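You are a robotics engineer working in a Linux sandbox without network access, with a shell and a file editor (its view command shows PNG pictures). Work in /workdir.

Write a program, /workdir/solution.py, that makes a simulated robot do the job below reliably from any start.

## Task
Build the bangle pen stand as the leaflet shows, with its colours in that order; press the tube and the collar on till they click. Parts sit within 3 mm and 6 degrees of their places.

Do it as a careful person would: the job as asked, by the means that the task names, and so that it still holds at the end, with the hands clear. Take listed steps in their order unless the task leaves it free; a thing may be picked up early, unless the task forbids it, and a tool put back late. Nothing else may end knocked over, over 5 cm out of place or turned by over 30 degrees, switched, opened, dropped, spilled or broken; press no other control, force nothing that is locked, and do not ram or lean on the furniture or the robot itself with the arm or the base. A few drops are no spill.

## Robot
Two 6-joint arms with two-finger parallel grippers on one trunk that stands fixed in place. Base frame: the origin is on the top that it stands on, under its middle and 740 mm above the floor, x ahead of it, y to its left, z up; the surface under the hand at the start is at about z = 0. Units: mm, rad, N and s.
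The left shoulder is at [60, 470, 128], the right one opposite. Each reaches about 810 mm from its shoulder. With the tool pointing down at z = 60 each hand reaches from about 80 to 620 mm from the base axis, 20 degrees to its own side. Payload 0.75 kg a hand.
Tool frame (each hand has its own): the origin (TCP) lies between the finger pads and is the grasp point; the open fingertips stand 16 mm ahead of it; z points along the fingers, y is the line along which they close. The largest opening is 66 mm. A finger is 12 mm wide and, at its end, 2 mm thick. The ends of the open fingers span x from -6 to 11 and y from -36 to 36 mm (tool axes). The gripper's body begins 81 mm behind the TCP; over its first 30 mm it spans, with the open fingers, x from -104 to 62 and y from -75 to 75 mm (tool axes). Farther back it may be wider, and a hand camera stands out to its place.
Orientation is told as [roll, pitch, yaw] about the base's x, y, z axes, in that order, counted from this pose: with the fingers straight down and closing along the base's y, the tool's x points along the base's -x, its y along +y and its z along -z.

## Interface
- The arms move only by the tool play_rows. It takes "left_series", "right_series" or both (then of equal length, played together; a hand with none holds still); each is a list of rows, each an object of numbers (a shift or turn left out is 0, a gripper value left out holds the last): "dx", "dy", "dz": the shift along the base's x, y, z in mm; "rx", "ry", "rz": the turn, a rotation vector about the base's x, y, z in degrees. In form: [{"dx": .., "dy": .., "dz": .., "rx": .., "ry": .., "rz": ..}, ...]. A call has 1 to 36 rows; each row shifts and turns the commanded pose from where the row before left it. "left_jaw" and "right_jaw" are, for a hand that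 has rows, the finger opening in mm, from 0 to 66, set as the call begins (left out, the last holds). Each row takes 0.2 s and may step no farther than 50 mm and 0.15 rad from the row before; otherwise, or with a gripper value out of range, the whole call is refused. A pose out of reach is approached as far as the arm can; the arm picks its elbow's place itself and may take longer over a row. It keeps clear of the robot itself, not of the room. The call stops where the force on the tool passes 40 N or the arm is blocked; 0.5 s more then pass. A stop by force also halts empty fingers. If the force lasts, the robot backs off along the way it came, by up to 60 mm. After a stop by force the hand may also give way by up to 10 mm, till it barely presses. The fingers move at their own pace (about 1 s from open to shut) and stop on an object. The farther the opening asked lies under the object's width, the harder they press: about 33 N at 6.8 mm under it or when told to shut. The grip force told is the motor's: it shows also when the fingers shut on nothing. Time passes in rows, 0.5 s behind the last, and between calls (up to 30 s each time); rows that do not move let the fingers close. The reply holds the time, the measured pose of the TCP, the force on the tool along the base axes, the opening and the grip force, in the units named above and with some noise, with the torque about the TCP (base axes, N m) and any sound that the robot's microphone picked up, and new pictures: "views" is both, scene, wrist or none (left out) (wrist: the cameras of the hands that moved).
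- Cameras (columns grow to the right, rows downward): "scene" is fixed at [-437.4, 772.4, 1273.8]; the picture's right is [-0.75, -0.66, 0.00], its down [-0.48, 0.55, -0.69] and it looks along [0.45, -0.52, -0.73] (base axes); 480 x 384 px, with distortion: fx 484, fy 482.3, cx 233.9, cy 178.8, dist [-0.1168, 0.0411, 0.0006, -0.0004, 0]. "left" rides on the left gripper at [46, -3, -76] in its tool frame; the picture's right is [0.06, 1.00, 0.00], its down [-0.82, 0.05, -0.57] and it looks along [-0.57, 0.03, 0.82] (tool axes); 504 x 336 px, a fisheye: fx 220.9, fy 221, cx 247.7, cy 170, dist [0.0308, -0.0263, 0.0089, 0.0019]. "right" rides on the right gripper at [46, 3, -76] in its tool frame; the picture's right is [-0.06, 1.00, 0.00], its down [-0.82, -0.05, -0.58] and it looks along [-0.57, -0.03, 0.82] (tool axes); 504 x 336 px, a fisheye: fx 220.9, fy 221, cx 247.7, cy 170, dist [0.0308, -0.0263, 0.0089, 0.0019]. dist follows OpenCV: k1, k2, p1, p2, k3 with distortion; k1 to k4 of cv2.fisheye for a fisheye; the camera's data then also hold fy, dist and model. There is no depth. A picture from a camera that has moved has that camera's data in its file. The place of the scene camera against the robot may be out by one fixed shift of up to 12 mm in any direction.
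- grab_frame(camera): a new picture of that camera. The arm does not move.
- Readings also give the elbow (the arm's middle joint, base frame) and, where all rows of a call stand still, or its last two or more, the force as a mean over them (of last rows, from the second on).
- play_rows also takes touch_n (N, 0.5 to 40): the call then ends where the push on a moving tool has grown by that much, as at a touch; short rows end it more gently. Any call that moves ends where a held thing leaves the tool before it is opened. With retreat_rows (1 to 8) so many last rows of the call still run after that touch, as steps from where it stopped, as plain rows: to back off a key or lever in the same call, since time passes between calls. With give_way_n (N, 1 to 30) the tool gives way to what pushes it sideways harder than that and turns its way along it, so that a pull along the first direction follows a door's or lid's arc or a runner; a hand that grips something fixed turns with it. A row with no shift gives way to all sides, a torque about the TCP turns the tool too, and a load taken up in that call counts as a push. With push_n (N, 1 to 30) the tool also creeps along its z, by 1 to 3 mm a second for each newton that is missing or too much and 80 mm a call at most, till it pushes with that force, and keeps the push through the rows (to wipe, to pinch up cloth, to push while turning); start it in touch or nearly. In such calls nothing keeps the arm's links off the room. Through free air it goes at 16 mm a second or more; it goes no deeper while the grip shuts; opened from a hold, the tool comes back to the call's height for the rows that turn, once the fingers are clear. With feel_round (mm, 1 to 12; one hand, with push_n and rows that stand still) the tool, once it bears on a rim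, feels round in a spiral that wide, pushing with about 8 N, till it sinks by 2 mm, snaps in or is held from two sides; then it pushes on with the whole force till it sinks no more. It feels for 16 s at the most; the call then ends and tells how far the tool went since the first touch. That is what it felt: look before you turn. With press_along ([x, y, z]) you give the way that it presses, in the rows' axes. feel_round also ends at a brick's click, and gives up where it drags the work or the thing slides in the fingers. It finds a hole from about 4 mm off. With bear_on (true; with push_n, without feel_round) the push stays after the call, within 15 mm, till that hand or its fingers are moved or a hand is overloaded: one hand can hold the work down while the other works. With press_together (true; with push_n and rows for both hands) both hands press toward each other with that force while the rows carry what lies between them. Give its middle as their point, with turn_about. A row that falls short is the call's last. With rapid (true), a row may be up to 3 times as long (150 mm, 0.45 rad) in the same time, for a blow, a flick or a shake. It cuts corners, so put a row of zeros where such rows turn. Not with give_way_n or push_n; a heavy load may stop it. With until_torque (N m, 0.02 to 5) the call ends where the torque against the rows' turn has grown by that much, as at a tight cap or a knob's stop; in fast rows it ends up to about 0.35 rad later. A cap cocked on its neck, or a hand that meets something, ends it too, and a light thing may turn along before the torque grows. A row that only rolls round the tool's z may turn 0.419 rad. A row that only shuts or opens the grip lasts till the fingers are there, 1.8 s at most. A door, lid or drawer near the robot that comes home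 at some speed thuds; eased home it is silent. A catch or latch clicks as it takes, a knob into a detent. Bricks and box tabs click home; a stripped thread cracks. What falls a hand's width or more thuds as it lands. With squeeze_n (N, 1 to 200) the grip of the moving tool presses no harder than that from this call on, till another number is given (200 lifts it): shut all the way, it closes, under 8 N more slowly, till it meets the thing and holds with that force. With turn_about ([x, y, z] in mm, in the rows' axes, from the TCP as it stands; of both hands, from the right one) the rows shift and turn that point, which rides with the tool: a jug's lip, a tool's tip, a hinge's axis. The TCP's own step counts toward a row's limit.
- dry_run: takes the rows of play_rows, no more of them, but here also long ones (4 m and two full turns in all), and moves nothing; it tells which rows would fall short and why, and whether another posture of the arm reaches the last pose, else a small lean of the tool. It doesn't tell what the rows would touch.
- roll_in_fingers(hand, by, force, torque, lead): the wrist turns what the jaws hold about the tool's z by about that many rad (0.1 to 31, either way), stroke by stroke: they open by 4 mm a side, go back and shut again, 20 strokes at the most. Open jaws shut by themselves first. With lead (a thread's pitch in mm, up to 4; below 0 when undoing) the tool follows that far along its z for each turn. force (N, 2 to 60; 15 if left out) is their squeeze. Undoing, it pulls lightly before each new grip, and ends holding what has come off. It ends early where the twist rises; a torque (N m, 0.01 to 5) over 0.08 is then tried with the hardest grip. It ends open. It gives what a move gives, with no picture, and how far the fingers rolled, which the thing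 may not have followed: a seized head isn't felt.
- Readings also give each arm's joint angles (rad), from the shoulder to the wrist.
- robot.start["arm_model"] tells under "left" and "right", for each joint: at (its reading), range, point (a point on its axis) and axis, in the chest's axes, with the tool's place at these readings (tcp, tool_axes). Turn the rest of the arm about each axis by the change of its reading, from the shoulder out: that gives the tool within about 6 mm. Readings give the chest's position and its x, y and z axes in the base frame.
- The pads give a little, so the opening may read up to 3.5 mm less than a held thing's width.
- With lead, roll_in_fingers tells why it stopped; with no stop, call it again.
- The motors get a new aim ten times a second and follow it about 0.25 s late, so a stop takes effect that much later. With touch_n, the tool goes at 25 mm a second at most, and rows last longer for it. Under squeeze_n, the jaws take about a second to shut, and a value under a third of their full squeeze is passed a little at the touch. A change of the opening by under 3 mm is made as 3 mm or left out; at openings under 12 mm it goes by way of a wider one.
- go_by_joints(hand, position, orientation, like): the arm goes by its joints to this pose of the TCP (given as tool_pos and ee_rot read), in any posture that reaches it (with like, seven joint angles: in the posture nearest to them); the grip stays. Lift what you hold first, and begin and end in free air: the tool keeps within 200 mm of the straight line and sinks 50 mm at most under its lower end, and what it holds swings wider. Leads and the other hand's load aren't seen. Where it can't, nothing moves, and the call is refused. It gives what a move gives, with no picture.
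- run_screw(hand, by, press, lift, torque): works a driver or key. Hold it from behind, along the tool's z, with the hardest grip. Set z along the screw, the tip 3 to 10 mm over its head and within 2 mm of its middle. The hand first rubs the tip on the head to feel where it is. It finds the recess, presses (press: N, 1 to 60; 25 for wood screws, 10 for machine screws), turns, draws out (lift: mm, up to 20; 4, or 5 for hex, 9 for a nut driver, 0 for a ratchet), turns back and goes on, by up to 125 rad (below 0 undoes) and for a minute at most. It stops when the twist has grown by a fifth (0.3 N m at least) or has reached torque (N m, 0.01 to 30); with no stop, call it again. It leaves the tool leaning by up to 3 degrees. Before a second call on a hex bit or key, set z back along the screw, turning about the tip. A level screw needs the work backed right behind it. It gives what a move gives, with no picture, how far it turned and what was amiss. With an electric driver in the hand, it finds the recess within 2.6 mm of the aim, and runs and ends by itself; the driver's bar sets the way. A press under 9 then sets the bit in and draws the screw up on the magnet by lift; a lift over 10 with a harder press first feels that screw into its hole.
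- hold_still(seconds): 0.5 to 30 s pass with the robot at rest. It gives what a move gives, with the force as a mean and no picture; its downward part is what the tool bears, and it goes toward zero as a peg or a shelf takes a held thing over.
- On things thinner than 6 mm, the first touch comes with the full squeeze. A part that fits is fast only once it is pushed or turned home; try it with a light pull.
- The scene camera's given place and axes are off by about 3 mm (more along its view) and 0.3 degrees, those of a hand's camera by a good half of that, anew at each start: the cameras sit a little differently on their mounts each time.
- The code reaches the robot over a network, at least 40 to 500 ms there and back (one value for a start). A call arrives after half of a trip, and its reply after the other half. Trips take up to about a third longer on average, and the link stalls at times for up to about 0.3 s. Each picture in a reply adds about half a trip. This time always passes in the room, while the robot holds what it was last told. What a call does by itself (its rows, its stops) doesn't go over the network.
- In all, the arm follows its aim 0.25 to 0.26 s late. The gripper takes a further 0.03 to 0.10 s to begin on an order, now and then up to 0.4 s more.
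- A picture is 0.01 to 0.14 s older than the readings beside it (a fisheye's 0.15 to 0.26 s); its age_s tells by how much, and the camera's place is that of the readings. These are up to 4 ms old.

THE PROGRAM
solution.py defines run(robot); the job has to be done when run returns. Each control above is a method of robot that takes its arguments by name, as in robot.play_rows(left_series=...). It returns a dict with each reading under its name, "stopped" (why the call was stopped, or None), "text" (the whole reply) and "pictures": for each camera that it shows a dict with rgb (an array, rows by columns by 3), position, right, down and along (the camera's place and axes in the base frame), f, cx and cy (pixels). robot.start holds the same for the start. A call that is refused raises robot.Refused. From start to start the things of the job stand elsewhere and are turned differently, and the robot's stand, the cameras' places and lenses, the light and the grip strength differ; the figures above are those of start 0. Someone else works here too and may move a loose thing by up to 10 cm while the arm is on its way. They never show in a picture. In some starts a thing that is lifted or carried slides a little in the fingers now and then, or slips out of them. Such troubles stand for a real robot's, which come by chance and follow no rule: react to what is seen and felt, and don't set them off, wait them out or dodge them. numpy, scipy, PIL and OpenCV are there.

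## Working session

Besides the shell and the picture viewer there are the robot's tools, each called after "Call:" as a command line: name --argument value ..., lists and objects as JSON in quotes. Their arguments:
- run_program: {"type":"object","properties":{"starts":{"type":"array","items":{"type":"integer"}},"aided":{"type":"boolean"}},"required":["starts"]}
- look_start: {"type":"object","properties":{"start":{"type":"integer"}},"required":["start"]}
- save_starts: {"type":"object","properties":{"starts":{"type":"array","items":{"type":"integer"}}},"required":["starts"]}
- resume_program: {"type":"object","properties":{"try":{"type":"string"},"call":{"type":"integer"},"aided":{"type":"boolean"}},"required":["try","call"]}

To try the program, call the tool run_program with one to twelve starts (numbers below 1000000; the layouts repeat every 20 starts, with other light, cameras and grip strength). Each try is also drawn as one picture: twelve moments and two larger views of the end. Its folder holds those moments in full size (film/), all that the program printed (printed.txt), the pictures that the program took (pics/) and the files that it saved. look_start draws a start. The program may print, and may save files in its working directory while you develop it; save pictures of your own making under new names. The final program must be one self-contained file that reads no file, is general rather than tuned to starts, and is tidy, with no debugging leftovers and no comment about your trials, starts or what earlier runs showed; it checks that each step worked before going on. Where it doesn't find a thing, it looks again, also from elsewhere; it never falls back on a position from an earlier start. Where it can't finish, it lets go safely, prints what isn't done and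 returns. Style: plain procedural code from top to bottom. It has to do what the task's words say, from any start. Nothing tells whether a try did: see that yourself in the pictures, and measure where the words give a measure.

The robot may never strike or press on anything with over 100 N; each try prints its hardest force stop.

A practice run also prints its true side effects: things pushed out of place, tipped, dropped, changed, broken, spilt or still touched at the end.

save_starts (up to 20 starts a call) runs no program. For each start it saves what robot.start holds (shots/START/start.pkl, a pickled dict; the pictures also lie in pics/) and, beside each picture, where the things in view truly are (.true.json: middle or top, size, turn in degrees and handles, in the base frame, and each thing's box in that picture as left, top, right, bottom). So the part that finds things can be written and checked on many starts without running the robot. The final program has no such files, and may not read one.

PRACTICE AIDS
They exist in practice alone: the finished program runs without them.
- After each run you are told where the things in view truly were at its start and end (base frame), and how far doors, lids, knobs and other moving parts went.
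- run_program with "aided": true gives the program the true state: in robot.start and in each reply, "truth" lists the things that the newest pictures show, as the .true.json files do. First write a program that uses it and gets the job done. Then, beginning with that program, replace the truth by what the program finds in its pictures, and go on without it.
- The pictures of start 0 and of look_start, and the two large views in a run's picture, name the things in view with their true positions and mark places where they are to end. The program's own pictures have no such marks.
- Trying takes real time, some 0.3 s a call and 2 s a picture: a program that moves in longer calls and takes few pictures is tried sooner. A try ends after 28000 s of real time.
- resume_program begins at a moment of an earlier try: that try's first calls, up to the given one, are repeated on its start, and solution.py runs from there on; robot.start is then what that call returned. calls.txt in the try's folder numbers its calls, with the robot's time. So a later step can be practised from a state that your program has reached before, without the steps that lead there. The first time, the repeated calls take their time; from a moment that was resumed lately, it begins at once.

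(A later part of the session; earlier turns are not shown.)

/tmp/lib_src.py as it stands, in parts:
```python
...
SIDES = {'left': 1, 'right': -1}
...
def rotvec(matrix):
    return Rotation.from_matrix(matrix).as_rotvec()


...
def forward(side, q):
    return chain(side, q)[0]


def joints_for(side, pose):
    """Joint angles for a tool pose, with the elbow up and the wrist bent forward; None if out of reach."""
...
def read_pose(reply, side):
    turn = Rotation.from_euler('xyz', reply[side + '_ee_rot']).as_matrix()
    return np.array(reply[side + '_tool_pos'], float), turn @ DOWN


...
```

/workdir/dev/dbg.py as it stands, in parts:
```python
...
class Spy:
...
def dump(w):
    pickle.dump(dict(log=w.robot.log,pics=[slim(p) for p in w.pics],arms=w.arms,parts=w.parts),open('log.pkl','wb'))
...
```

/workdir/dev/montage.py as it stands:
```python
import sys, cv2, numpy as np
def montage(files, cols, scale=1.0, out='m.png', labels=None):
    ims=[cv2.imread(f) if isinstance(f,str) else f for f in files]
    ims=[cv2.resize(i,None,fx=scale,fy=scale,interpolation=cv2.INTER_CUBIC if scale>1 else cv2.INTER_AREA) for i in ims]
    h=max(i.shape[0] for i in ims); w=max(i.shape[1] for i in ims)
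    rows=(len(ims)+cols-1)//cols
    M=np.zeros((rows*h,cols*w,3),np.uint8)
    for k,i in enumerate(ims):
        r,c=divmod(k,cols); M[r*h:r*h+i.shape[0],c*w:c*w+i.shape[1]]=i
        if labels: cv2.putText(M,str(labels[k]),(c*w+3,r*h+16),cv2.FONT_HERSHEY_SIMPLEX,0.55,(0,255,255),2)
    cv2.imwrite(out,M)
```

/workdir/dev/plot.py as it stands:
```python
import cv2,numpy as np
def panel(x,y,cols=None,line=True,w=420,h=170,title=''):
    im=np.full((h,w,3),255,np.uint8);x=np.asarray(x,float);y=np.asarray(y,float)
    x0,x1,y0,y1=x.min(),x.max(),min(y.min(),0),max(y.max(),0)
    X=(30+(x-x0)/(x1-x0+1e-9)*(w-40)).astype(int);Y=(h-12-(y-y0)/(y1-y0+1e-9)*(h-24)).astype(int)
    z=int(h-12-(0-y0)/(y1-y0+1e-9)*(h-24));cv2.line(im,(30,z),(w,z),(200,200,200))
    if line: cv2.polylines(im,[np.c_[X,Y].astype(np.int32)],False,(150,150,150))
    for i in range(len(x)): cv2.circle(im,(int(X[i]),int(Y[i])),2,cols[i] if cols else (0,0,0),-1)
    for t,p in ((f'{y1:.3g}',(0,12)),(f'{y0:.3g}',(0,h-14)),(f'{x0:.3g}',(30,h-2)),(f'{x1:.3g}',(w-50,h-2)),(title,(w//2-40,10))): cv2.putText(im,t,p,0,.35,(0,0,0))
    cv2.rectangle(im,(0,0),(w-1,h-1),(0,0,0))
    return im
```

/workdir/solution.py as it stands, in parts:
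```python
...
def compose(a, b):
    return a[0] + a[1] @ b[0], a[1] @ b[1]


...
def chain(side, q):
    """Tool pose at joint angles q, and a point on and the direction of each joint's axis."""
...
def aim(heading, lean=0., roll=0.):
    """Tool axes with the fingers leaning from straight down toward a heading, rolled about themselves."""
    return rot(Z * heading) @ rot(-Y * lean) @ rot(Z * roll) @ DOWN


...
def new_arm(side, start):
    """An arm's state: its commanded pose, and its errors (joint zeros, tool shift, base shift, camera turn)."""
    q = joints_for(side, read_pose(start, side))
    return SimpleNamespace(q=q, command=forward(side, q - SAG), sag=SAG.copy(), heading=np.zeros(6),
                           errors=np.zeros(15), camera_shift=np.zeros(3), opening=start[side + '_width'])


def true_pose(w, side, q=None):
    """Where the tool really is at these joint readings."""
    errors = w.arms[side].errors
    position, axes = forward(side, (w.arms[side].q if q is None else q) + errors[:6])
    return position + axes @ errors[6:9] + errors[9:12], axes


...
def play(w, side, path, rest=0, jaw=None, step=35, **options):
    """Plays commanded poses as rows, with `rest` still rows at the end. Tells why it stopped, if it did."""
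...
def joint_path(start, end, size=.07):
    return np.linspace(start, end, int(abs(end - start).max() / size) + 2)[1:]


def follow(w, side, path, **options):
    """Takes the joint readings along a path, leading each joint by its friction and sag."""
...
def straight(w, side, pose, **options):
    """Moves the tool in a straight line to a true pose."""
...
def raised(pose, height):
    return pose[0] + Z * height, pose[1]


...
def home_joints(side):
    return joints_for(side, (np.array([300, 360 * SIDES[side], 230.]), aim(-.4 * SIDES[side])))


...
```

```bash
cd /workdir; cat dev/lib.py | head -40; cat > dev/a10.py <<'E'
import pickle,numpy as np,sys
sys.path.insert(0,'dev')
from lib import *
np.set_printoptions(precision=1,suppress=True,linewidth=200)
O=pickle.load(open('runs/010_start100/out.pkl','rb'))
c0,q0=O[0][1],O[0][2]
def tip(q): 
    p,R=forward('left',q);return p+16*R[:,2],R
for t,c,q,tau,clk in O:
    print(t,tip(c)[0]-tip(c0)[0],tip(q)[0]-tip(q0)[0],rotvec(tip(q)[1]@tip(q0)[1].T)*1000)
E
python3 dev/a10.py | awk 'NR<22 || (NR>91 && NR<150)'; sed -n 1,12p runs/010_start100/calls.txt | cut -c1-250
```

```text
import sys,pickle,glob,time,os
src=''.join(open(f).read() for f in sorted(glob.glob('/workdir/src/p*.py')))
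open('/tmp/lib_src.py','w').write(src)
exec(compile(src,'/tmp/lib_src.py','exec'))
from montage import montage
np.set_printoptions(precision=2,suppress=True,linewidth=190)
def truth_of(L):
    T={}
    for t in L:
        for n in list(COLOURS):
            if (n+' silk' in t['name']) or (n in('tube','divider','collar','foot') and n in t['name']): T[n]=t
    return T
def true_pos(t): return np.array([t['centre'][0],t['centre'][1],(sum(t['foot_top_z'])/2+t['centre'][2])/2],float)
def draw(pic,items,scale=2,crop=None):
    im=cv2.resize(np.ascontiguousarray(pic['rgb'][:,:,::-1].astype(np.uint8)),None,fx=scale,fy=scale,interpolation=cv2.INTER_CUBIC)
    for it in items:
        name,pose=it[:2];col=it[2] if len(it)>2 else (0,255,0)
        sh=SHAPES[name] if isinstance(name,str) else name
        P=outline(sh,compose(inverse(pose),pic['pose'])[0])[0]
        for u in pixels(pic,P@pose[1].T+pose[0]): cv2.circle(im,tuple(np.round(((u+.5)*scale-.5)*16).astype(int)),10,col,-1,cv2.LINE_AA,4)
    if crop is not None:
        u=(pixels(pic,crop[0])*scale).astype(int);r=int(crop[1]*scale)
        im=np.pad(im,((r+400,r+400),(r+400,r+400),(0,0)))[u[1]+400:u[1]+400+2*r,u[0]+400:u[0]+400+2*r]
    return im[::-1,::-1].copy()
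start [0. 0. 0.] [0. 0. 0.] [0. 0. 0.]
null [0. 0. 0.] [ 0.  -0.1  0.1] [0. 0. 2.]
null [0. 0. 0.] [ 0.1 -0.2  0.2] [0. 0. 2.]
null [0. 0. 0.] [ 0.2 -0.4  0.3] [-1.4  0.2  2. ]
null [0. 0. 0.] [ 0.3 -0.5  0.3] [-1.4  0.2  2. ]
null [0. 0. 0.] [ 0.4 -0.6  0.4] [-1.4  0.2  2. ]
null [0. 0. 0.] [ 0.4 -0.7  0.4] [-1.4  0.2  2. ]
0 [-0.7 -0.3  0. ] [ 0.5 -0.8  0.2] [-1.4  0.2  2. ]
0 [-1.3 -0.7 -0. ] [ 0.6 -0.9  0.2] [-2.4 -1.7  5. ]
0 [-2. -1. -0.] [ 0.6 -1.1  0.2] [-3.6 -0.1  4.9]
0 [-2.6 -1.4  0. ] [-0.8 -1.9  0.3] [-3.6 -0.1  4.9]
0 [-3.3 -1.7  0. ] [-1.1 -2.3  0.3] [-3.6 -0.1  4.9]
0 [-4. -2. -0.] [-2.8 -3.4  0.1] [-3.6 -0.1  1.9]
0 [-4.6 -2.4 -0. ] [-3.6 -3.7  0.2] [-5.2 -1.3 -2.1]
0 [-5.3 -2.7  0. ] [-4.3 -4.3  0. ] [-5.2 -1.3 -3.1]
0 [-5.9 -3.1  0. ] [-4.6 -4.5  0. ] [-5.2 -1.3 -3.1]
0 [-6.6 -3.4  0. ] [-4.6 -4.6  0. ] [-5.2 -1.3 -3.1]
0 [-7.3 -3.7  0. ] [-5.6 -5.   0.1] [-5.2 -1.3 -5.1]
0 [-7.9 -4.1  0. ] [-5.6 -5.5  0. ] [-6.1 -1.8 -9.1]
0 [-8.6 -4.4  0. ] [-6.3 -6.  -0.2] [ -6.1  -1.8 -10.1]
0 [-9.3 -4.7  0. ] [-7.3 -6.4  0. ] [ -6.1  -1.8 -12.1]
3 [-0.3 -0.2  0. ] [ 1.  -2.4 -7.4] [10.2  9.8  5. ]
3 [-0.6 -0.3  0. ] [ 1.  -2.4 -7.3] [10.2  9.8  5. ]
3 [-0.9 -0.5  0. ] [ 1.5 -3.1 -6.8] [7.2 8.8 5.9]
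3 [-1.1 -0.6  0.1] [ 1.5 -3.1 -6.7] [7.2 8.8 5.9]
3 [-1.4 -0.8  0.1] [ 0.4 -4.1 -6.8] [ 0.9 14.2  4.7]
3 [-1.7 -0.9  0.1] [ 0.6 -4.  -6.7] [ 0.9 14.2  4.7]
3 [-2.  -1.1  0.1] [ 0.7 -4.3 -7.1] [-0.7 13.   6.7]
3 [-2.3 -1.2  0.1] [ 0.7 -4.3 -7.2] [-0.7 13.   4.7]
3 [-2.6 -1.4  0.1] [ 0.6 -4.3 -7.3] [-0.7 13.   4.7]
3 [-2.8 -1.5  0.2] [ 0.3 -4.3 -7.3] [-0.7 13.   4.7]
3 [-3.1 -1.7  0.2] [ 0.2 -4.3 -7.3] [-0.7 13.   4.7]
3 [-3.4 -1.9  0.2] [-2.3 -5.6 -7.2] [-7.2 25.6  4.4]
3 [-3.7 -2.   0.2] [-2.3 -5.6 -7.2] [-7.2 25.6  4.4]
3 [-4.  -2.2  0.2] [-2.3 -5.5 -7.1] [-7.2 25.6  4.4]
3 [-3.7 -2.   0.2] [-2.3 -5.5 -7. ] [-7.2 25.6  6.4]
3 [-3.4 -1.9  0.2] [-2.4 -5.4 -6.9] [-7.2 25.6  6.4]
3 [-3.1 -1.7  0.2] [-2.1 -5.3 -6.9] [-6.  23.9  4.4]
3 [-2.8 -1.5  0.2] [-2.  -5.3 -6.8] [-6.  23.9  4.4]
3 [-2.6 -1.4  0.1] [-2.  -5.2 -6.7] [-6.  23.9  4.4]
3 [-2.3 -1.2  0.1] [-2.  -5.3 -6.6] [-6.  23.9  4.4]
3 [-2.  -1.1  0.1] [-2.  -5.3 -6.5] [-6.  23.9  4.4]
3 [-1.7 -0.9  0.1] [-2.  -5.1 -6.4] [-6.1 23.9  6.4]
3 [-1.4 -0.8  0.1] [-0.4 -5.1 -6.2] [-8.  16.4  6.5]
3 [-1.1 -0.6  0.1] [-0.3 -5.1 -6.2] [-6.1 15.3  6.6]
3 [-0.9 -0.5  0. ] [-0.3 -5.  -6.2] [-6.1 15.3  6.6]
3 [-0.6 -0.3  0. ] [ 1.  -3.5 -6.2] [0.8 9.2 4.8]
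3 [-0.3 -0.2  0. ] [ 1.2 -3.3 -6.1] [0.6 7.8 4.8]
3 [ 0. -0. -0.] [ 1.2 -3.3 -6. ] [0.6 7.8 4.8]
4 [-0.2  0.3 -0. ] [ 1.2 -3.2 -5.9] [0.6 7.8 4.8]
4 [-0.3  0.6 -0. ] [ 1.2 -3.2 -5.8] [0.6 7.8 4.8]
4 [-0.5  0.9 -0.1] [ 1.2 -3.2 -5.7] [0.6 7.8 4.8]
4 [-0.6  1.1 -0.1] [ 1.4 -3.1 -5.8] [0.6 7.8 4.8]
4 [-0.8  1.4 -0.1] [ 1.  -2.2 -5.6] [ 5.5 11.3  4.9]
4 [-0.9  1.7 -0.1] [ 0.5 -1.4 -5.7] [ 9.1 11.4  4.9]
4 [-1.1  2.  -0.1] [ 0.5 -1.4 -5.6] [ 9.1 11.4  4.9]
4 [-1.2  2.3 -0.1] [ 0.5 -1.4 -5.5] [ 9.1 11.4  4.9]
4 [-1.4  2.6 -0.2] [ 0.1 -0.6 -6.2] [10.7 12.6  4.9]
4 [-1.6  2.8 -0.2] [ 0.1 -0.5 -6.3] [10.7 12.6  4.9]
4 [-1.7  3.1 -0.2] [-0.8  0.9 -5.6] [18.  17.8  4.9]
4 [-1.9  3.4 -0.2] [-0.8  0.9 -5.5] [18.  17.8  4.9]
4 [-2.   3.7 -0.2] [-0.8  0.9 -5.4] [18.  17.8  4.9]
4 [-2.2  4.  -0.2] [-0.7  0.9 -5.4] [18.  17.8  4.9]
4 [-2.   3.7 -0.2] [-0.7  0.9 -5.3] [18.  17.8  4.9]
4 [-1.9  3.4 -0.2] [-0.7  0.9 -5.2] [16.4 16.6  4.9]
4 [-1.7  3.1 -0.2] [-0.6  0.9 -5.1] [16.4 16.6  4.9]
4 [-1.6  2.8 -0.2] [-0.6  0.8 -4.8] [18.  17.8  4.9]
4 [-1.4  2.6 -0.2] [-0.5  0.8 -4.7] [16.4 16.6  4.9]
4 [-1.2  2.3 -0.1] [-0.4  0.6 -4.3] [16.4 16.6  4.9]
4 [-1.1  2.  -0.1] [ 0.8 -2.  -4.2] [ 6.  10.5  5.9]
4 [-0.9  1.7 -0.1] [ 0.8 -1.9 -4.3] [ 6.  10.5  5.9]
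4 [-0.8  1.4 -0.1] [ 0.9 -1.9 -4.2] [4.4 9.3 5.9]
4 [-0.6  1.1 -0.1] [ 0.9 -1.9 -4.2] [4.4 9.3 5.9]
4 [-0.5  0.9 -0.1] [ 1.  -2.  -4.2] [4.4 9.3 5.9]
4 [-0.3  0.6 -0. ] [ 1.  -2.  -4.2] [4.4 9.3 5.9]
4 [-0.2  0.3 -0. ] [ 1.  -2.  -4.2] [4.4 9.3 5.9]
4 [ 0. -0. -0.] [ 1.  -2.1 -4.1] [4.4 9.3 5.9]
5 [ 0. -0. -0.] [ 1.  -2.2 -4. ] [4.4 9.3 5.9]
5 [ 0. -0. -0.] [ 1.5 -2.9 -3.9] [0.3 6.4 8.9]
1 3.6 s play_rows
2 6.3 s play_rows
3 13.9 s play_rows
4 20.1 s play_rows
5 22.7 s play_rows
6 25.9 s play_rows
7 29.0 s play_rows
8 34.8 s play_rows
9 39.0 s play_rows
10 44.2 s play_rows
11 51.8 s play_rows
12 58.0 s play_rows
```

```bash
cd /workdir; cat dev/lag.py | head -40; python3 - <<'E'
import pickle,sys
sys.path.insert(0,'dev')
from lib import *
L=pickle.load(open('runs/009_start100/log.pkl','rb'))['log']
for n,k,kw,r in L[20:43]:
    for side in SIDES:
        if side+'_series' in kw:
            q=joints_for(side,read_pose(r,side));J=np.array(r[side+'_joint angles'])[[0,1,3,4,5,6]]
            print(n,side,np.round((q-J)*1000,1))
print(L[-1][3]['text'])
E
```

```text
import pickle
from kin import *
from plot import *
from scipy.optimize import least_squares
np.set_printoptions(precision=2,suppress=True,linewidth=170)
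cols=[]
for s in (0,8):
  L=pickle.load(open(f'../runs/004_start{s}/log.pkl','rb'))
  st=L[0][2];A={h:make_arm(st,h) for h in ('left','right')}
  for hh in A:
    prev=joints(st,hh);D=[];G=[];T=[];M=[];GR=[]
    for i,(tag,h,r,c) in enumerate(L):
        if h!=hh or r['stopped']: continue
        q=joints(r,h);p,R=pose(r,h);_,_,J,P,W=fk(A[h],q)
        Ji=np.linalg.inv(J)
        G.append(Ji@np.r_[c[0]-p,logr(c[1]@R.T)]); M.append(Ji@np.block([[np.eye(3),np.zeros((3,3))],[np.zeros((3,3)),R/1000]]))
        D.append(q-prev);prev=q;T.append(tag)
    D=np.array(D)*1000;G=np.array(G)*1000;M=np.array(M)*1000
    sg=np.sign(D)*(abs(D)>1.5)
    f=lambda x:((G+M@x[:6]-sg*x[6:12]-x[12:18]*[0,1,1,0,1,0])*(abs(sg)>0)).ravel()
    x=least_squares(f,np.zeros(18),loss='soft_l1',f_scale=1).x
    p0,Rr=pose(st,hh)
    print(s,hh,'offset',x[:6],'R0 would be',1000*logr(Rr.T@R0),'fric',x[6:12],'bias',x[12:], 'p',p0+x[:3])
    G=G+M@x[:6]
    cols.append(np.vstack([panel(range(len(G)),np.clip(G[:,j],-25,25),[(0,0,255) if d>1.5 else (255,0,0) if d<-1.5 else (0,180,0) for d in D[:,j]],title=f'{s} {hh} j{j+1}') for j in range(6)]))
cv2.imwrite('../m.png',np.hstack(cols))
38 right [-0.6 -0.8  0.4  1.3 -1.1  0.8]
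39 left [ 1.7 -0.9 -0.2 -3.2  0.9  3.5]
40 left [ 0.5 -0.9 -0.8 -0.4 -0.5  3. ]
41 right [-0.5  1.   0.6  0.4  1.1  0.5]
42 left [ 0.4  0.2 -1.5  0.7 -0.3  0.3]
43 right [ 1.3 -0.6  0.1 -0.  -0.7  0.3]
44 right [ 1.3 -0.6  0.5 -0.  -1.1  0.3]
45 right [ 0.9 -1.2  1.3 -0.7 -1.5  1. ]
46 right [-0.6 -0.4 -2.2 -0.2  0.2  1. ]
47 right [-1.1 -0.5 -0.2 -0.7 -1.7  0.6]
48 right [-0.8 -1.1 -0.4 -1.  -1.4  1. ]
49 right [-0.6  1.1 -0.6 -0.6  1.9  2.5]
50 right [-0.7 -0.  -0.4  0.1  0.9 -0.3]
51 right [-0.7 -0.  -0.1  0.1  0.6 -0.3]
52 right [ 0.  -1.   3.2  0.7 -2.7  0.4]
53 right [-0.  -1.9  0.4  0.8 -1.1  0.2]
54 right [0.4 0.3 0.3 0.9 0.8 0.7]
55 right [ 0.4 -2.1  1.7  0.9 -0.2  0.7]
56 right [ 0.  -3.5  3.   0.9 -3.1  0.7]
57 right [ 0.1 -3.   2.5  0.9 -3.   0.8]
58 right [ 0.5 -0.9  0.3  0.6  0.2  1.8]
59 right [-0.6 -1.5  2.5  0.4 -1.5  1.2]
60 right [-0.6 -0.8  1.8 -0.6 -0.5  1.2]
clock: 142.6
left_tool_pos: [298.9, 360.8, 232.1]
left_ee_rot: [-0.002, -0.008, -0.403]
left_wrist_force: [2.1, -0.5, -0.5]
left_mean force: [2.27, -1.09, 0.03]
left_torque: [-0.09, -0.09, 0.02]
left_width: 65.3
left_grip_force: 0.0
left_joint angles: [0.428, -0.323, 0.0, 1.894, 0.002, 1.564, 0.023]
left_elbow: [24.9, 485.9, 431.2]
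right_tool_pos: [303.6, 44.5, 164.3]
right_ee_rot: [-0.085, -0.155, 1.105]
right_wrist_force: [-5.7, -15.5, -5.3]
right_mean force: [-6.58, -15.55, -5.32]
right_torque: [0.19, -0.15, 0.02]
right_width: 65.3
right_grip_force: 0.0
right_joint angles: [1.162, 0.723, 0.0, 0.688, -0.093, 1.58, 0.054]
right_elbow: [157.1, -247.0, 313.0]
right joints allow a turn about the tool's z of: [2.967, -2.967]
chest position: [-0.0, -0.0, 128.1]
chest axes: [[1.0, 0.0, 0.0], [0.0, 1.0, 0.0], [0.0, 0.0, 1.0]]
```

```bash
cd /workdir; cat > dev/exp6.py <<'E'
FR=np.array([2,10,4])/1000
def creep(w, side, point, target, gain=.8, lead=1.,**options):
    arm = w.arms[side]
    (position, axes), points, directions = chain(side, arm.q + arm.errors[:6])
    position,axes=true_pose(w,side)
    here=position+axes@point
    slope = np.cross(directions[:3], here - points[:3]).T
    miss=target-here
    change=np.linalg.solve(slope,miss)
    if change[1]<.001:
        change=np.insert(np.linalg.solve(slope[:2,[0,2]],miss[:2]),1,0)
    moves=abs(change)>.0008
    command = joints_for(side, arm.command)
    command[:3]+=moves*(gain*change+lead*(np.sign(change)-arm.heading[:3])*FR)
    head=arm.heading.copy();head[:3]=np.where(moves,np.sign(change),head[:3])
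    r=play(w, side, [forward(side, command)], **options)
    arm.heading=head
    return r
def run(robot):
    w=SimpleNamespace(robot=Spy(robot),reply=robot.start,arms={s:new_arm(s,robot.start) for s in SIDES})
    rng=np.random.default_rng(0);OUT=[]
    follow(w,'right',joint_path(w.arms['right'].q,home_joints('right')))
    for side in SIDES:
        s=SIDES[side]
        for (x,y,lean) in ((203,-10,0),(303,-60,.2),(253,60,0),(303,10,0)):
          for gain,lead in ((.8,1.),(1.,.5)):
            y_=y*s;head=np.arctan2(y_-470*s,x-60)
            P=(np.array([x,y_,175.]),aim(head,lean));pt=Z*20
            follow(w,side,joint_path(w.arms[side].q,joints_for(side,(P[0]+[0,s*80,30],P[1]))))
            follow(w,side,joint_path(w.arms[side].q,joints_for(side,raised(P,25))))
            straight(w,side,P)
            T=P[0]+P[1]@pt;E=[]
            err=lambda T:compose(true_pose(w,side),(pt,np.eye(3)))[0]-T
            E.append(err(T))
            T=T+np.r_[rng.normal(0,1.5,2),0]
            E.append(err(T))
            for k in range(5): creep(w,side,pt,T,gain,lead);E.append(err(T))
            for k in range(5): T=T-3*Z;creep(w,side,pt,T,gain,lead);E.append(err(T))
            E=np.array(E);u=np.array([np.cos(head),np.sin(head),0]);v=np.cross(Z,u)
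            print(side,x,y,gain,'rad',E@u);print('             tan',E@v);print('             z  ',E[:,2],np.degrees(rotvec(true_pose(w,side)[1]@P[1].T)))
        follow(w,side,joint_path(w.arms[side].q,home_joints(side)))
E
cat src/p*.py dev/dbg.py dev/exp6.py > solution.py
```

```text
(no output)
```

Call:
run_program --starts '[100,101]'

```text
start 100: the program ran to its end; ended at 221 s after 211 calls; force stops 0; side effects: none; picture: runs/011_start100/film.png
truly, at the start (base frame, mm): red silk bangle middle [323.0, 157.0, 20.0], turned -19.0 degrees; yellow silk bangle middle [174.0, -173.0, 14.0], turned -24.0 degrees; green silk bangle middle [438.0, -20.0, 20.0], turned 14.0 degrees; blue silk bangle middle [177.0, 63.0, 14.0], turned 64.0 degrees; pink silk bangle middle [280.0, -223.0, 20.0], turned -168.0 degrees; card divider middle [433.0, 65.0, 58.0], turned -107.0 degrees; card tube middle [424.0, 165.0, 37.0], turned 155.0 degrees; pearl collar middle [447.0, -120.0, 18.0], turned 36.0 degrees; round foot middle [303.0, 40.0, 25.0], turned -90.0 degrees; purple silk bangle middle [413.0, 240.0, 20.0], turned -90.0 degrees; cream work board middle [343.0, 40.0, 10.0], turned -90.0 degrees; pen stand leaflet middle [621.0, 24.0, 133.0], turned -86.0 degrees
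truly, at the end (base frame, mm): red silk bangle middle [323.0, 157.0, 20.0], turned -19.0 degrees; yellow silk bangle middle [174.0, -173.0, 14.0], turned -24.0 degrees; green silk bangle middle [438.0, -20.0, 20.0], turned 14.0 degrees; blue silk bangle middle [177.0, 63.0, 14.0], turned 64.0 degrees; pink silk bangle middle [280.0, -223.0, 20.0], turned -168.0 degrees; card divider middle [433.0, 65.0, 58.0], turned -107.0 degrees; card tube middle [424.0, 165.0, 37.0], turned 155.0 degrees; pearl collar middle [447.0, -120.0, 18.0], turned 36.0 degrees; purple silk bangle middle [413.0, 240.0, 20.0], turned -90.0 degrees; round foot middle [303.0, 40.0, 25.0], turned -90.0 degrees; cream work board middle [343.0, 40.0, 10.0], turned -90.0 degrees; thin bangle middle [258.0, 720.0, 18.0], turned -90.0 degrees; thin bangle middle [356.0, 720.0, 18.0], turned -90.0 degrees; bangle rest middle [258.0, 720.0, 8.0], turned -90.0 degrees
2.4  0.5 -0.1 -0.   0.   0.  -0.  -0.2 -0.1 -0.1 -0.2]
             z   [-6.5 -6.5 -7.6 -8.1 -6.6 -6.1 -5.7 -2.4  0.2  1.5 -0.2  1.4] [ 1.5  0.6 -0.2]
left 303 10 1.0 rad [ 1.   0.9 -0.4 -0.4  0.1  0.1  0.1  0.4 -0.5 -0.8  0.5  0.4]
             tan [-0.   2.1  1.4 -0.8 -0.9 -0.9  0.3  0.3  0.9  0.7  0.6 -0.2]
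             z   [-5.9 -5.9 -6.1 -3.2 -2.3 -2.2 -2.   1.1 -2.7  2.6  7.1  4.4] [ 1.1  0.5 -0.1]
right 203 -10 0.8 rad [ 1.   1.7  0.3 -0.4 -0.7  0.4  1.  -0.4 -1.  -0.9  0.2  0.4]
             tan [-1.  -1.6 -1.3  0.2  0.4  0.5  1.1  1.   0.3  0.3 -0.2 -0.5]
             z   [ -6.8  -6.8  -8.8 -10.3  -8.3  -5.7  -5.4  -4.9  -1.1   0.2   0.6   1.5] [-1.3  0.5 -0.2]
right 203 -10 1.0 rad [ 1.1 -0.6 -0.   0.   0.   0.   0.  -0.3 -0.2 -0.2 -0.1 -0.3]
             tan [ 1.   1.1  0.5  0.4  0.4  0.3  0.3 -0.9 -1.  -0.9  0.8  0.7]
             z   [ 1.4  1.4 -1.1 -1.4 -1.5 -1.9 -2.   1.  -1.4  1.2  1.1 -3.6] [-2.   0.5 -0. ]
right 303 -60 0.8 rad [-0.5 -2.3 -0.8 -0.4 -0.1 -0.1  0.2 -0.6  0.2  0.1 -1.1  1. ]
             tan [ 1.2  0.1 -0.2  0.2 -0.2 -0.2 -0.4 -1.  -1.1 -0.6 -0.3  0.3]
             z   [-10.2 -10.2  -5.6  -4.7  -3.1  -2.7  -2.2   0.1   3.7   3.6  -1.3   0.6] [-1.1  0.4  0.2]
right 303 -60 1.0 rad [-1.  -1.1 -0.4 -0.3 -0.2  1.   0.3  0.2 -0.4  0.4 -0.7 -0.9]
             tan [-1.7 -2.8  0.7  0.8  0.5 -0.4 -0.3 -0.3 -0.5 -0.8 -1.   0.3]
             z   [-9.5 -9.5 -7.1 -6.5 -6.2 -2.1 -6.6 -3.4 -1.4  0.8  3.5  6.3] [-0.8  0.3  0.2]
right 253 60 0.8 rad [-0.7 -1.4 -0.9  0.4 -0.1 -0.2  0.8  0.7  0.5  0.4 -0.6 -1. ]
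             tan [ 0.6  1.8  0.9 -0.3 -0.9 -0.9 -0.3  0.9  0.8  0.1 -0.9 -0.4]
             z   [ 1.6  1.6 -2.  -1.  -1.7 -2.  -2.  -0.1  2.7  2.5  0.   1.2] [-1.8  0.7 -0.4]
right 253 60 1.0 rad [-0.4  1.3  0.9 -0.6 -1.  -0.7 -0.3  0.3  0.2  0.4  1.3  0.5]
             tan [ 0.3 -0.1 -0.1 -0.2 -0.3 -1.  -1.4  0.4  0.5  0.4 -0.1 -0.1]
             z   [ 1.4  1.4 -1.4 -3.2 -3.4 -2.8 -2.6  0.4 -0.2 -0.3  2.6  0.8] [-1.6  0.8  0.2]
right 303 10 0.8 rad [ 0.5  0.5  0.2 -0.1 -0.1 -0.2 -0.1 -0.   0.2 -0.1 -0.2 -0.3]
             tan [ 2.3  1.6 -2.6 -0.1  1.  -0.9 -0.   0.2  0.3  0.8  0.7 -0. ]
             z   [-4.1 -4.1 -5.  -5.2 -5.5 -4.9 -4.7 -1.5  1.7  3.4  4.7  6.5] [-0.7  0.5 -0.2]
right 303 10 1.0 rad [-0.7  0.3  0.7  0.3 -0.3 -1.4  0.4  1.5 -0.7 -0.6 -0.9 -0.6]
             tan [ 0.1 -1.1 -0.3  0.6  0.4  0.2  0.2 -0.1  0.1  0.1 -0.   0.1]
             z   [-5.8 -5.8 -5.4 -7.7 -7.5 -4.9 -0.9  1.3 -0.6  1.9  0.9  0.5] [-1.4  0.7  0.2]

start 101: the program ran to its end; ended at 275 s after 211 calls; force stops 0; side effects: none; picture: runs/011_start101/film.png
truly, at the start (base frame, mm): red silk bangle middle [203.0, 260.0, 20.0], turned -90.0 degrees; yellow silk bangle middle [71.0, -105.0, 8.0], turned -178.0 degrees; green silk bangle middle [307.0, -31.0, 20.0], turned -178.0 degrees; blue silk bangle middle [93.0, 134.0, 16.0], turned 162.0 degrees; pink silk bangle middle [99.0, -222.0, 16.0], turned -87.0 degrees; card divider middle [245.0, 156.0, 58.0], turned -101.0 degrees; card tube middle [356.0, 111.0, 37.0], turned 91.0 degrees; pearl collar middle [345.0, -175.0, 18.0], turned -105.0 degrees; purple silk bangle middle [313.0, 240.0, 20.0], turned -90.0 degrees; pen stand leaflet middle [529.0, 29.0, 133.0], turned -92.0 degrees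; cream work board middle [243.0, 40.0, 10.0], turned -90.0 degrees; round foot middle [203.0, 40.0, 25.0], turned -90.0 degrees
truly, at the end (base frame, mm): red silk bangle middle [203.0, 260.0, 20.0], turned -90.0 degrees; yellow silk bangle middle [71.0, -105.0, 8.0], turned -178.0 degrees; green silk bangle middle [307.0, -31.0, 20.0], turned -178.0 degrees; blue silk bangle middle [93.0, 134.0, 16.0], turned 162.0 degrees; pink silk bangle middle [99.0, -222.0, 16.0], turned -87.0 degrees; card divider middle [245.0, 156.0, 58.0], turned -101.0 degrees; card tube middle [356.0, 111.0, 37.0], turned 91.0 degrees; pearl collar middle [345.0, -175.0, 18.0], turned -105.0 degrees; purple silk bangle middle [313.0, 240.0, 20.0], turned -90.0 degrees; round foot middle [203.0, 40.0, 25.0], turned -90.0 degrees; cream work board middle [243.0, 40.0, 10.0], turned -90.0 degrees; thin bangle middle [256.0, 720.0, 18.0], turned -90.0 degrees; pen stand leaflet middle [529.0, 29.0, 133.0], turned -92.0 degrees; bangle rest middle [158.0, 720.0, 8.0], turned -90.0 degrees
 tan [-1.8  1.5  0.7  0.8  0.4  0.6 -0.  -0.2 -0.3 -0.9 -0.8 -0.3]
             z   [-6.4 -6.4 -6.2 -7.3 -8.3 -7.7 -7.1 -3.1  0.3  0.2 -0.7  2.3] [ 1.5  0.8 -0.1]
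left 303 10 1.0 rad [ 0.3  0.2 -0.4 -0.1  0.1  0.1  0.1  0.1 -0.1 -0.9 -0.5  1.2]
             tan [ 0.1  2.2  1.4  1.   0.1  0.  -0.1 -0.2 -0.2 -1.3 -2.1 -0.1]
             z   [-1.7 -1.7 -4.   0.   0.6  0.7  0.9 -3.1 -0.4  4.2  6.1  2.6] [ 1.1  0.6 -0.4]
right 203 -10 0.8 rad [-0.5  0.1  0.4  0.3  0.4  0.5  0.4 -0.1 -0.3 -0.1  0.9 -1.5]
             tan [-0.  -0.7 -0.4 -0.3 -0.3 -0.3 -0.2 -0.   0.3  0.8 -0.8  0.2]
             z   [-5.4 -5.4 -6.3 -6.1 -6.5 -6.6 -6.6 -3.5 -0.2  3.2  6.   2. ] [-1.7  0.5 -0.2]
right 203 -10 1.0 rad [ 0.8 -0.9 -1.3  0.1  0.3 -0.2 -0.1 -0.6 -0.1  0.   0.2  0.1]
             tan [ 0.4  0.5  0.8  0.9  1.  -0.9 -0.2 -0.1 -0.2 -0.1 -0.1 -0.1]
             z   [ 1.5  1.5  0.6  4.2  0.6 -0.9 -1.3  1.6  2.5 -3.6 -0.6  1.8] [-1.3  0.6 -0.2]
right 303 -60 0.8 rad [ 0.8 -1.  -0.3  0.6 -1.1 -0.6 -0.4  0.9 -1.9  0.5 -0.5  0.4]
             tan [ 0.4 -0.6 -0.   0.   0.  -0.4 -0.3 -0.6 -0.2  0.5 -0.3 -0.6]
             z   [ -5.6  -5.6   2.5  -6.3 -10.   -6.4  -5.  -10.7  -7.2   3.5  -2.1   6.6] [-0.6  0.4 -0.3]
right 303 -60 1.0 rad [-0.2 -0.3 -1.7  0.3  0.5 -1.2  0.1  1.2  0.2 -1.1  0.1  0.3]
             tan [ 0.2 -0.9 -0.   0.2 -0.2  0.2  1.  -0.3  0.2 -0.3 -0.5 -0.2]
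             z   [-7.6 -7.6 -2.3 -3.8 -4.9 -9.6  2.  -0.   2.2 -2.7  1.8  1.1] [-1.4  0.5 -0. ]
right 253 60 0.8 rad [ 0.2 -0.5 -0.2  0.5 -0.7 -0.2 -0.   0.  -0.2 -0.5  0.3 -0.1]
             tan [-0.2  1.   0.1  0.1 -0.4 -0.   0.1  0.6 -0.4  0.3  0.5  0.7]
             z   [ 1.9  1.9 -0.8 -0.9 -3.7 -2.3 -2.1  0.4  0.4  2.5  0.8 -0.3] [-1.6  0.9 -0.2]
right 253 60 1.0 rad [-0.1  1.6  0.8 -0.4 -0.5 -0.8 -0.2  0.2  0.8  0.5 -0.3 -0.5]
             tan [ 1.   0.6  0.1 -0.3 -0.4 -0.4 -0.5  0.5  0.6 -0.5 -0.2 -0.2]
             z   [-1.  -1.  -3.6 -6.3 -6.4 -5.9 -4.6 -1.5  1.2  3.2 -1.  -0.4] [-2.1  0.9 -0.2]
right 303 10 0.8 rad [-0.2 -0.1 -0.2 -0.6  1.2 -0.3 -0.2  0.7 -1.3 -0.8 -0.1  1.2]
             tan [ 1.   0.3  0.2 -0.1  0.  -0.6 -0.5 -0.4 -0.6 -0.6 -0.4 -0.6]
             z   [-6.5 -6.5 -6.3 -4.3 -2.9 -7.3 -0.2  0.9 -0.8 -0.6  0.2  1.6] [-0.7  0.6 -0. ]
right 303 10 1.0 rad [ 0.4  1.3 -0.2 -0.4 -0.2 -0.   0.1  0.1 -0.3 -0.4  0.5 -1.1]
             tan [ 1.3  0.1  0.1  0.  -0.7 -0.7 -0.6 -0.3 -0.3 -0.3 -0.4 -0.7]
             z   [-5.9 -5.9 -6.9 -6.6 -3.2 -2.9 -2.7  0.7 -1.8  2.   4.5 -0.9] [-1.7  1.   0.1]
```

```bash
cd /workdir; cat > dev/exp7.py <<'E'
def run(robot):
    w=SimpleNamespace(robot=Spy(robot),reply=robot.start,arms={s:new_arm(s,robot.start) for s in SIDES})
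    OUT=[]
    def rec(tag):
        OUT.append((tag,side,joints_for(side,w.arms[side].command),w.arms[side].q,w.arms[side].command[0],read_pose(w.reply,side)[0],w.reply[side+'_wrist_force']))
    follow(w,'right',joint_path(w.arms['right'].q,home_joints('right')))
    for side in SIDES:
        s=SIDES[side]
        for (x,y,lean) in ((203,150,0),(303,-40,.1)):
            y_=y*s;head=np.arctan2(y_-470*s,x-60)
            P=(np.array([x,y_,175.]),aim(head,lean))
            follow(w,side,joint_path(w.arms[side].q,joints_for(side,P)))
            play(w,side,[P]);rec('at')
            for step in (31,11,5.1,2.1):
                for up in (30,0):
                    play(w,side,[raised(P,up)],step=step);rec(f'{step} {up}')
                    play(w,side,[],rest=3);rec('   rest')
            play(w,side,[raised(P,40)]);rec('up')
            for k in range(10): play(w,side,[raised(P,36-4*k)]);rec('  dn4')
        follow(w,side,joint_path(w.arms[side].q,home_joints(side)))
    pickle.dump(OUT,open('out.pkl','wb'))
E
cat src/p*.py dev/dbg.py dev/exp7.py > solution.py
```

```text
(no output)
```

Call:
run_program --starts '[101]' --aided true

```text
start 101: the program ran to its end; ended at 188 s after 119 calls; force stops 0; side effects: none; picture: runs/012_start101/film.png
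truly, at the start (base frame, mm): red silk bangle middle [203.0, 260.0, 20.0], turned -90.0 degrees; yellow silk bangle middle [71.0, -105.0, 8.0], turned -178.0 degrees; green silk bangle middle [307.0, -31.0, 20.0], turned -178.0 degrees; blue silk bangle middle [93.0, 134.0, 16.0], turned 162.0 degrees; pink silk bangle middle [99.0, -222.0, 16.0], turned -87.0 degrees; card divider middle [245.0, 156.0, 58.0], turned -101.0 degrees; card tube middle [356.0, 111.0, 37.0], turned 91.0 degrees; pearl collar middle [345.0, -175.0, 18.0], turned -105.0 degrees; purple silk bangle middle [313.0, 240.0, 20.0], turned -90.0 degrees; pen stand leaflet middle [529.0, 29.0, 133.0], turned -92.0 degrees; cream work board middle [243.0, 40.0, 10.0], turned -90.0 degrees; round foot middle [203.0, 40.0, 25.0], turned -90.0 degrees
truly, at the end (base frame, mm): red silk bangle middle [203.0, 260.0, 20.0], turned -90.0 degrees; yellow silk bangle middle [71.0, -105.0, 8.0], turned -178.0 degrees; green silk bangle middle [307.0, -31.0, 20.0], turned -178.0 degrees; blue silk bangle middle [93.0, 134.0, 16.0], turned 162.0 degrees; pink silk bangle middle [99.0, -222.0, 16.0], turned -87.0 degrees; card divider middle [245.0, 156.0, 58.0], turned -101.0 degrees; card tube middle [356.0, 111.0, 37.0], turned 91.0 degrees; pearl collar middle [345.0, -175.0, 18.0], turned -105.0 degrees; purple silk bangle middle [313.0, 240.0, 20.0], turned -90.0 degrees; round foot middle [203.0, 40.0, 25.0], turned -90.0 degrees; cream work board middle [243.0, 40.0, 10.0], turned -90.0 degrees; thin bangle middle [256.0, 720.0, 18.0], turned -90.0 degrees; pen stand leaflet middle [529.0, 29.0, 133.0], turned -92.0 degrees; bangle rest middle [158.0, 720.0, 8.0], turned -90.0 degrees
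   [33] None | left hand out of reach, approached as far as the arm can: row 1 (row 1: the arm is stretched; short by 9.0 mm and 0.0 rad)
   [49] None | left hand out of reach, approached as far as the arm can: row 2 (row 2: the arm is stretched; short by 8.0 mm and 0.0 rad)
   [92] None | right hand out of reach, approached as far as the arm can: row 1 (row 1: the arm is stretched; short by 8.0 mm and 0.0 rad)
   [108] None | right hand out of reach, approached as far as the arm can: row 2 (row 2: the arm is stretched; short by 6.0 mm and 0.0 rad)
```

```bash
cd /workdir; python3 - <<'E'
import pickle,numpy as np,glob
np.set_printoptions(precision=1,suppress=True,linewidth=200)
O=pickle.load(open(sorted(glob.glob('runs/*_start101'))[-1]+'/out.pkl','rb'))
for t,s,c,q,pc,p,F in O[:84]:
    print(f'{t:8}',s[0],(q-c)*1000,p-pc,round(p[2],1))
E
```

```text
at       l [ 6.1  7.1 -2.  -4.   3.9  5.3] [-1.2 -0.6 -1.9] 173.1
31 30    l [ 6.5 19.4 21.  -4.9 -7.4  5.5] [ -2.    1.3 -13. ] 192.0
   rest  l [ 6.6 18.1 19.9 -4.9 -6.9  5.6] [ -2.    1.2 -12.2] 192.8
31 0     l [ 7.   6.1  2.  -5.   6.   6.4] [-1.9  0.7 -2.7] 172.3
   rest  l [ 6.2  6.3  4.7 -5.   3.   5.7] [-1.7  0.9 -3.6] 171.4
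11 30    l [ 6.3 18.8 22.8 -4.8 -6.5  5.3] [ -2.2   1.9 -13.3] 191.7
   rest  l [ 6.9 18.7 20.5 -4.8 -6.2  5.9] [ -2.2   1.4 -12.6] 192.4
11 0     l [ 5.4  4.5  4.9 -5.   0.7  4.9] [-1.3  0.7 -3. ] 172.0
   rest  l [ 5.2  5.4  5.1 -5.   1.5  4.6] [-1.3  0.9 -3.4] 171.6
5.1 30   l [ 5.6 18.6 20.9 -4.9 -6.5  4.6] [ -1.8   1.6 -12.7] 192.3
   rest  l [ 5.2 19.  18.5 -4.9 -4.4  4.2] [ -1.6   1.5 -12.1] 192.9
5.1 0    l [ 5.   5.8  3.6 -5.   0.6  4.4] [-1.   0.4 -3.1] 171.9
   rest  l [ 4.9  5.8  5.  -5.  -0.8  4.3] [-1.   0.5 -3.5] 171.5
2.1 30   l [ 4.4 19.4 22.1 -4.9 -6.4  3.4] [ -1.5   2.  -13.3] 191.7
   rest  l [ 4.3 18.3 21.9 -4.9 -7.2  3.2] [ -1.4   1.9 -12.9] 192.1
2.1 0    l [ 4.6  5.6  4.  -6.1  1.5  4.2] [-0.8  0.8 -3.1] 171.9
   rest  l [ 4.7  5.4  5.5 -6.1  0.1  4.3] [-0.9  0.9 -3.5] 171.5
up       l [ 3.6 21.5 23.2 -4.9 -7.7  2.4] [ -1.    1.6 -14.4] 200.6
  dn4    l [ 4.  20.1  8.7 -5.9 -0.7  3. ] [-0.3  0.1 -9.6] 201.4
  dn4    l [ 3.4 17.9  7.9 -5.  -0.8  2.3] [-0.3  0.2 -8.6] 198.4
  dn4    l [ 4.1 16.9  6.3 -5.  -0.2  3.1] [-0.5  0.  -7.8] 195.2
  dn4    l [ 4.3 15.8  9.7 -5.   0.5  3.3] [-1.   1.  -8.4] 190.6
  dn4    l [ 3.4 13.9  5.9 -5.   1.2  2.5] [-0.5  0.6 -6.6] 188.4
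  dn4    l [ 3.7 11.6  5.2 -5.   1.2  2.9] [-0.6  0.6 -5.6] 185.4
  dn4    l [ 3.3 11.   1.6 -5.   5.4  2.6] [-0.5  0.7 -4.3] 182.7
  dn4    l [ 3.   9.   5.  -5.   4.   2.3] [-0.7  1.4 -4.6] 178.4
  dn4    l [ 3.   6.5  3.2 -5.   4.3  2.4] [-0.6  1.2 -3.2] 175.8
  dn4    l [ 4.1  5.5  2.3 -6.1  3.2  3.7] [-0.6  0.8 -2.6] 172.4
at       l [-3.1  6.6 16.  -1.5 -4.6 -6.2] [ 1.5  1.6 -8.6] 166.4Traceback (most recent call last):
  File "<stdin>", line 5, in <module>
TypeError: unsupported operand type(s) for -: 'float' and 'NoneType'
```

```bash
cd /workdir; python3 - <<'E'
import pickle,numpy as np,glob
np.set_printoptions(precision=1,suppress=True,linewidth=200)
O=pickle.load(open('runs/012_start101/out.pkl','rb'))
for t,s,c,q,pc,p,F in O[28:]:
    if c is not None and 'rest' not in t: print(f'{t:8}',s[0],(q-c)*1000,p-pc,round(p[2],1),np.round(q[1:3]*1000))
E
```

```text
at       l [-3.1  6.6 16.  -1.5 -4.6 -6.2] [ 1.5  1.6 -8.6] 166.4 [797. 536.]
31 0     l [ -1.3  14.3  80.4  -1.7 -50.7  -6.3] [  0.8   0.8 -32.1] 142.9 [805. 600.]
11 0     l [ -0.7  15.6  81.8  -1.7 -51.5  -5.8] [  0.5   0.7 -33.3] 141.7 [806. 602.]
5.1 0    l [ -0.8  11.9  87.1  -1.7 -53.   -5.8] [  0.3   1.2 -32.8] 142.2 [803. 607.]
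2.1 0    l [ -0.4   8.9  96.1  -1.7 -59.   -5.4] [  0.    1.3 -33.8] 141.2 [800. 616.]
  dn4    l [   0.5  -65.1  266.3   -1.8 -155.2   -4.6] [ -1.    2.3 -41.5] 149.5 [800. 586.]
  dn4    l [   0.4  -45.6  227.4   -1.8 -137.8   -4.6] [ -1.    2.4 -41.6] 145.4 [790. 619.]
  dn4    l [   0.   -33.   201.4   -1.7 -122.4   -5. ] [ -1.1   3.1 -41.4] 141.6 [784. 644.]
  dn4    l [   0.7  -20.   172.6   -1.8 -108.6   -4.3] [ -1.2   2.4 -40.3] 138.7 [782. 656.]
  dn4    l [   0.3  -16.5  167.6   -1.8 -105.    -4.7] [ -1.4   3.4 -41. ] 134.0 [774. 687.]
at       r [ 0.9 -0.  -1.  -4.1  4.   0.2] [ 0.2 -0.7  0.3] 175.3 [ -14. 1764.]
31 30    r [ 0.9 13.8 21.6 -4.  -3.4 -0.2] [ -0.9  -3.2 -11.2] 193.8 [ -13. 1701.]
31 0     r [ 1.5 -0.4  5.2 -3.1  5.1 -1.4] [-0.9 -2.2 -1.4] 173.6 [ -14. 1770.]
11 30    r [ 3.7 12.  18.7 -3.9 -0.7  2.6] [-1.8 -2.8 -9.7] 195.3 [ -15. 1698.]
11 0     r [ 3.8 -0.6  0.8 -4.1  8.9  1.1] [-1.3 -1.6  0. ] 175.0 [ -14. 1766.]
5.1 30   r [ 3.5 13.4 15.6 -3.   1.   0.3] [-1.7 -2.3 -9.3] 195.7 [ -13. 1695.]
5.1 0    r [ 3.4  1.8  0.2 -3.   6.9  0.5] [-1.1 -1.  -0.7] 174.3 [ -12. 1765.]
2.1 30   r [ 3.7 14.3 18.3 -4.  -1.6  0.6] [ -1.6  -2.4 -10.4] 194.6 [ -12. 1697.]
2.1 0    r [ 2.6  1.7  4.5 -3.1  5.8 -0.3] [-1.2 -1.9 -1.9] 173.1 [ -12. 1769.]
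up       r [ 2.6 15.4 25.4 -3.  -5.8  1.3] [ -1.6  -2.8 -12.9] 202.1 [ -13. 1674.]
  dn4    r [ 3.1 14.3 11.2 -3.   2.5  1.8] [-1.2 -1.5 -8.3] 202.7 [ -14. 1672.]
  dn4    r [ 4.  12.5  2.8 -4.   5.7  2.8] [-0.9 -0.5 -5.2] 201.8 [ -15. 1676.]
  dn4    r [ 3.1 12.4  3.9 -4.   6.6  1.9] [-0.8 -1.1 -5.5] 197.5 [ -14. 1689.]
  dn4    r [ 3.5 11.3  3.9 -4.   5.8  2.4] [-0.9 -1.  -5.1] 193.9 [ -13. 1701.]
  dn4    r [ 3.5  9.1  3.4 -4.   6.4  2.5] [-1.  -1.2 -4.2] 190.8 [ -14. 1712.]
  dn4    r [ 2.8  6.8  5.1 -3.   5.   1.7] [-1.1 -1.5 -3.9] 187.1 [ -15. 1726.]
  dn4    r [ 2.6  5.6  5.3 -3.   5.1  1.6] [-1.1 -1.7 -3.5] 183.5 [ -14. 1737.]
  dn4    r [ 2.4  2.7  5.3 -3.   4.   0.3] [-1.  -1.7 -2.5] 180.5 [ -15. 1748.]
  dn4    r [ 3.3  1.2  3.7 -4.   4.1  1.5] [-1.  -1.4 -1.5] 177.5 [ -15. 1758.]
  dn4    r [ 2.9  0.4  0.9 -4.1  7.7  1.1] [-0.9 -1.5 -0.4] 174.6 [ -13. 1766.]
at       r [-2.   1.5 26.1 -3.9 -4.6 -2.4] [ 0.7 -2.9 -8.8] 166.2 [792. 546.]
31 0     r [ -2.3   2.2  84.4  -1.9 -49.5  -1.3] [  0.9  -2.  -26.5] 148.5 [793. 604.]
11 0     r [ -0.1  10.3  84.4  -2.1 -48.7   1.8] [ -0.2  -1.5 -31.1] 143.9 [801. 604.]
5.1 0    r [  0.    2.3  94.3  -2.  -50.6  -0.1] [ -0.8  -2.6 -29.6] 145.4 [793. 614.]
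2.1 0    r [  0.7   2.2  93.8  -2.1 -52.    0.7] [ -1.   -2.1 -29.4] 145.6 [793. 613.]
  dn4    r [   0.2  -62.3  239.8   -0.  -133.5    0.3] [ -1.4  -2.7 -35.2] 155.8 [803. 560.]
  dn4    r [   0.4  -42.5  201.8   -0.  -115.4    0.6] [ -1.6  -2.8 -35.8] 151.2 [794. 593.]
  dn4    r [ -0.2 -25.9 168.7   0.  -96.7  -0.1] [ -1.3  -3.  -35.6] 147.4 [791. 611.]
  dn4    r [ -0.  -19.3 158.   -0.  -92.7   0.1] [ -1.5  -3.2 -36.4] 142.6 [783. 642.]
  dn4    r [ -0.  -14.6 148.5  -0.  -90.    0.1] [ -1.5  -3.2 -36.4] 138.6 [776. 668.]
```

```bash
cd /workdir; grep -v "^ *tan\|rad \[" runs/011_start100/printed.txt | cut -c1-200 | head -50
```

```text
             z   [-5.4 -5.4 -5.6 -7.4 -7.3 -7.2 -6.9 -3.7 -0.4  2.8  5.1  7.1] [0.8 0.1 0.1]
             z   [-1.7 -1.7 -2.2 -2.1 -2.1 -2.  -2.   0.2  3.2  4.2  0.7  1.5] [ 1.3  0.3 -0.1]
             z   [ -9.7  -9.7 -10.6 -10.5 -10.3 -10.1 -10.1  -7.   -2.1  -1.   -0.3   4.3] [1.5 0.4 0.2]
             z   [ -7.4  -7.4  -5.6  -4.3 -10.   -2.1  -0.1  -0.1   2.4   1.5   0.1  -0.4] [1.4 0.7 0.6]
             z   [ 2.6  2.6 -0.9 -0.9 -1.1 -1.  -0.9  2.1  1.6  0.9  0.2 -0.8] [ 1.9  0.7 -0.2]
             z   [ 2.8  2.8 -2.8 -4.2 -4.3 -4.3 -4.2 -0.1  2.8  2.1  0.5 -1. ] [ 2.   0.9 -0.1]
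             z   [-6.5 -6.5 -7.6 -8.1 -6.6 -6.1 -5.7 -2.4  0.2  1.5 -0.2  1.4] [ 1.5  0.6 -0.2]
             z   [-5.9 -5.9 -6.1 -3.2 -2.3 -2.2 -2.   1.1 -2.7  2.6  7.1  4.4] [ 1.1  0.5 -0.1]
             z   [ -6.8  -6.8  -8.8 -10.3  -8.3  -5.7  -5.4  -4.9  -1.1   0.2   0.6   1.5] [-1.3  0.5 -0.2]
             z   [ 1.4  1.4 -1.1 -1.4 -1.5 -1.9 -2.   1.  -1.4  1.2  1.1 -3.6] [-2.   0.5 -0. ]
             z   [-10.2 -10.2  -5.6  -4.7  -3.1  -2.7  -2.2   0.1   3.7   3.6  -1.3   0.6] [-1.1  0.4  0.2]
             z   [-9.5 -9.5 -7.1 -6.5 -6.2 -2.1 -6.6 -3.4 -1.4  0.8  3.5  6.3] [-0.8  0.3  0.2]
             z   [ 1.6  1.6 -2.  -1.  -1.7 -2.  -2.  -0.1  2.7  2.5  0.   1.2] [-1.8  0.7 -0.4]
             z   [ 1.4  1.4 -1.4 -3.2 -3.4 -2.8 -2.6  0.4 -0.2 -0.3  2.6  0.8] [-1.6  0.8  0.2]
             z   [-4.1 -4.1 -5.  -5.2 -5.5 -4.9 -4.7 -1.5  1.7  3.4  4.7  6.5] [-0.7  0.5 -0.2]
             z   [-5.8 -5.8 -5.4 -7.7 -7.5 -4.9 -0.9  1.3 -0.6  1.9  0.9  0.5] [-1.4  0.7  0.2]
```

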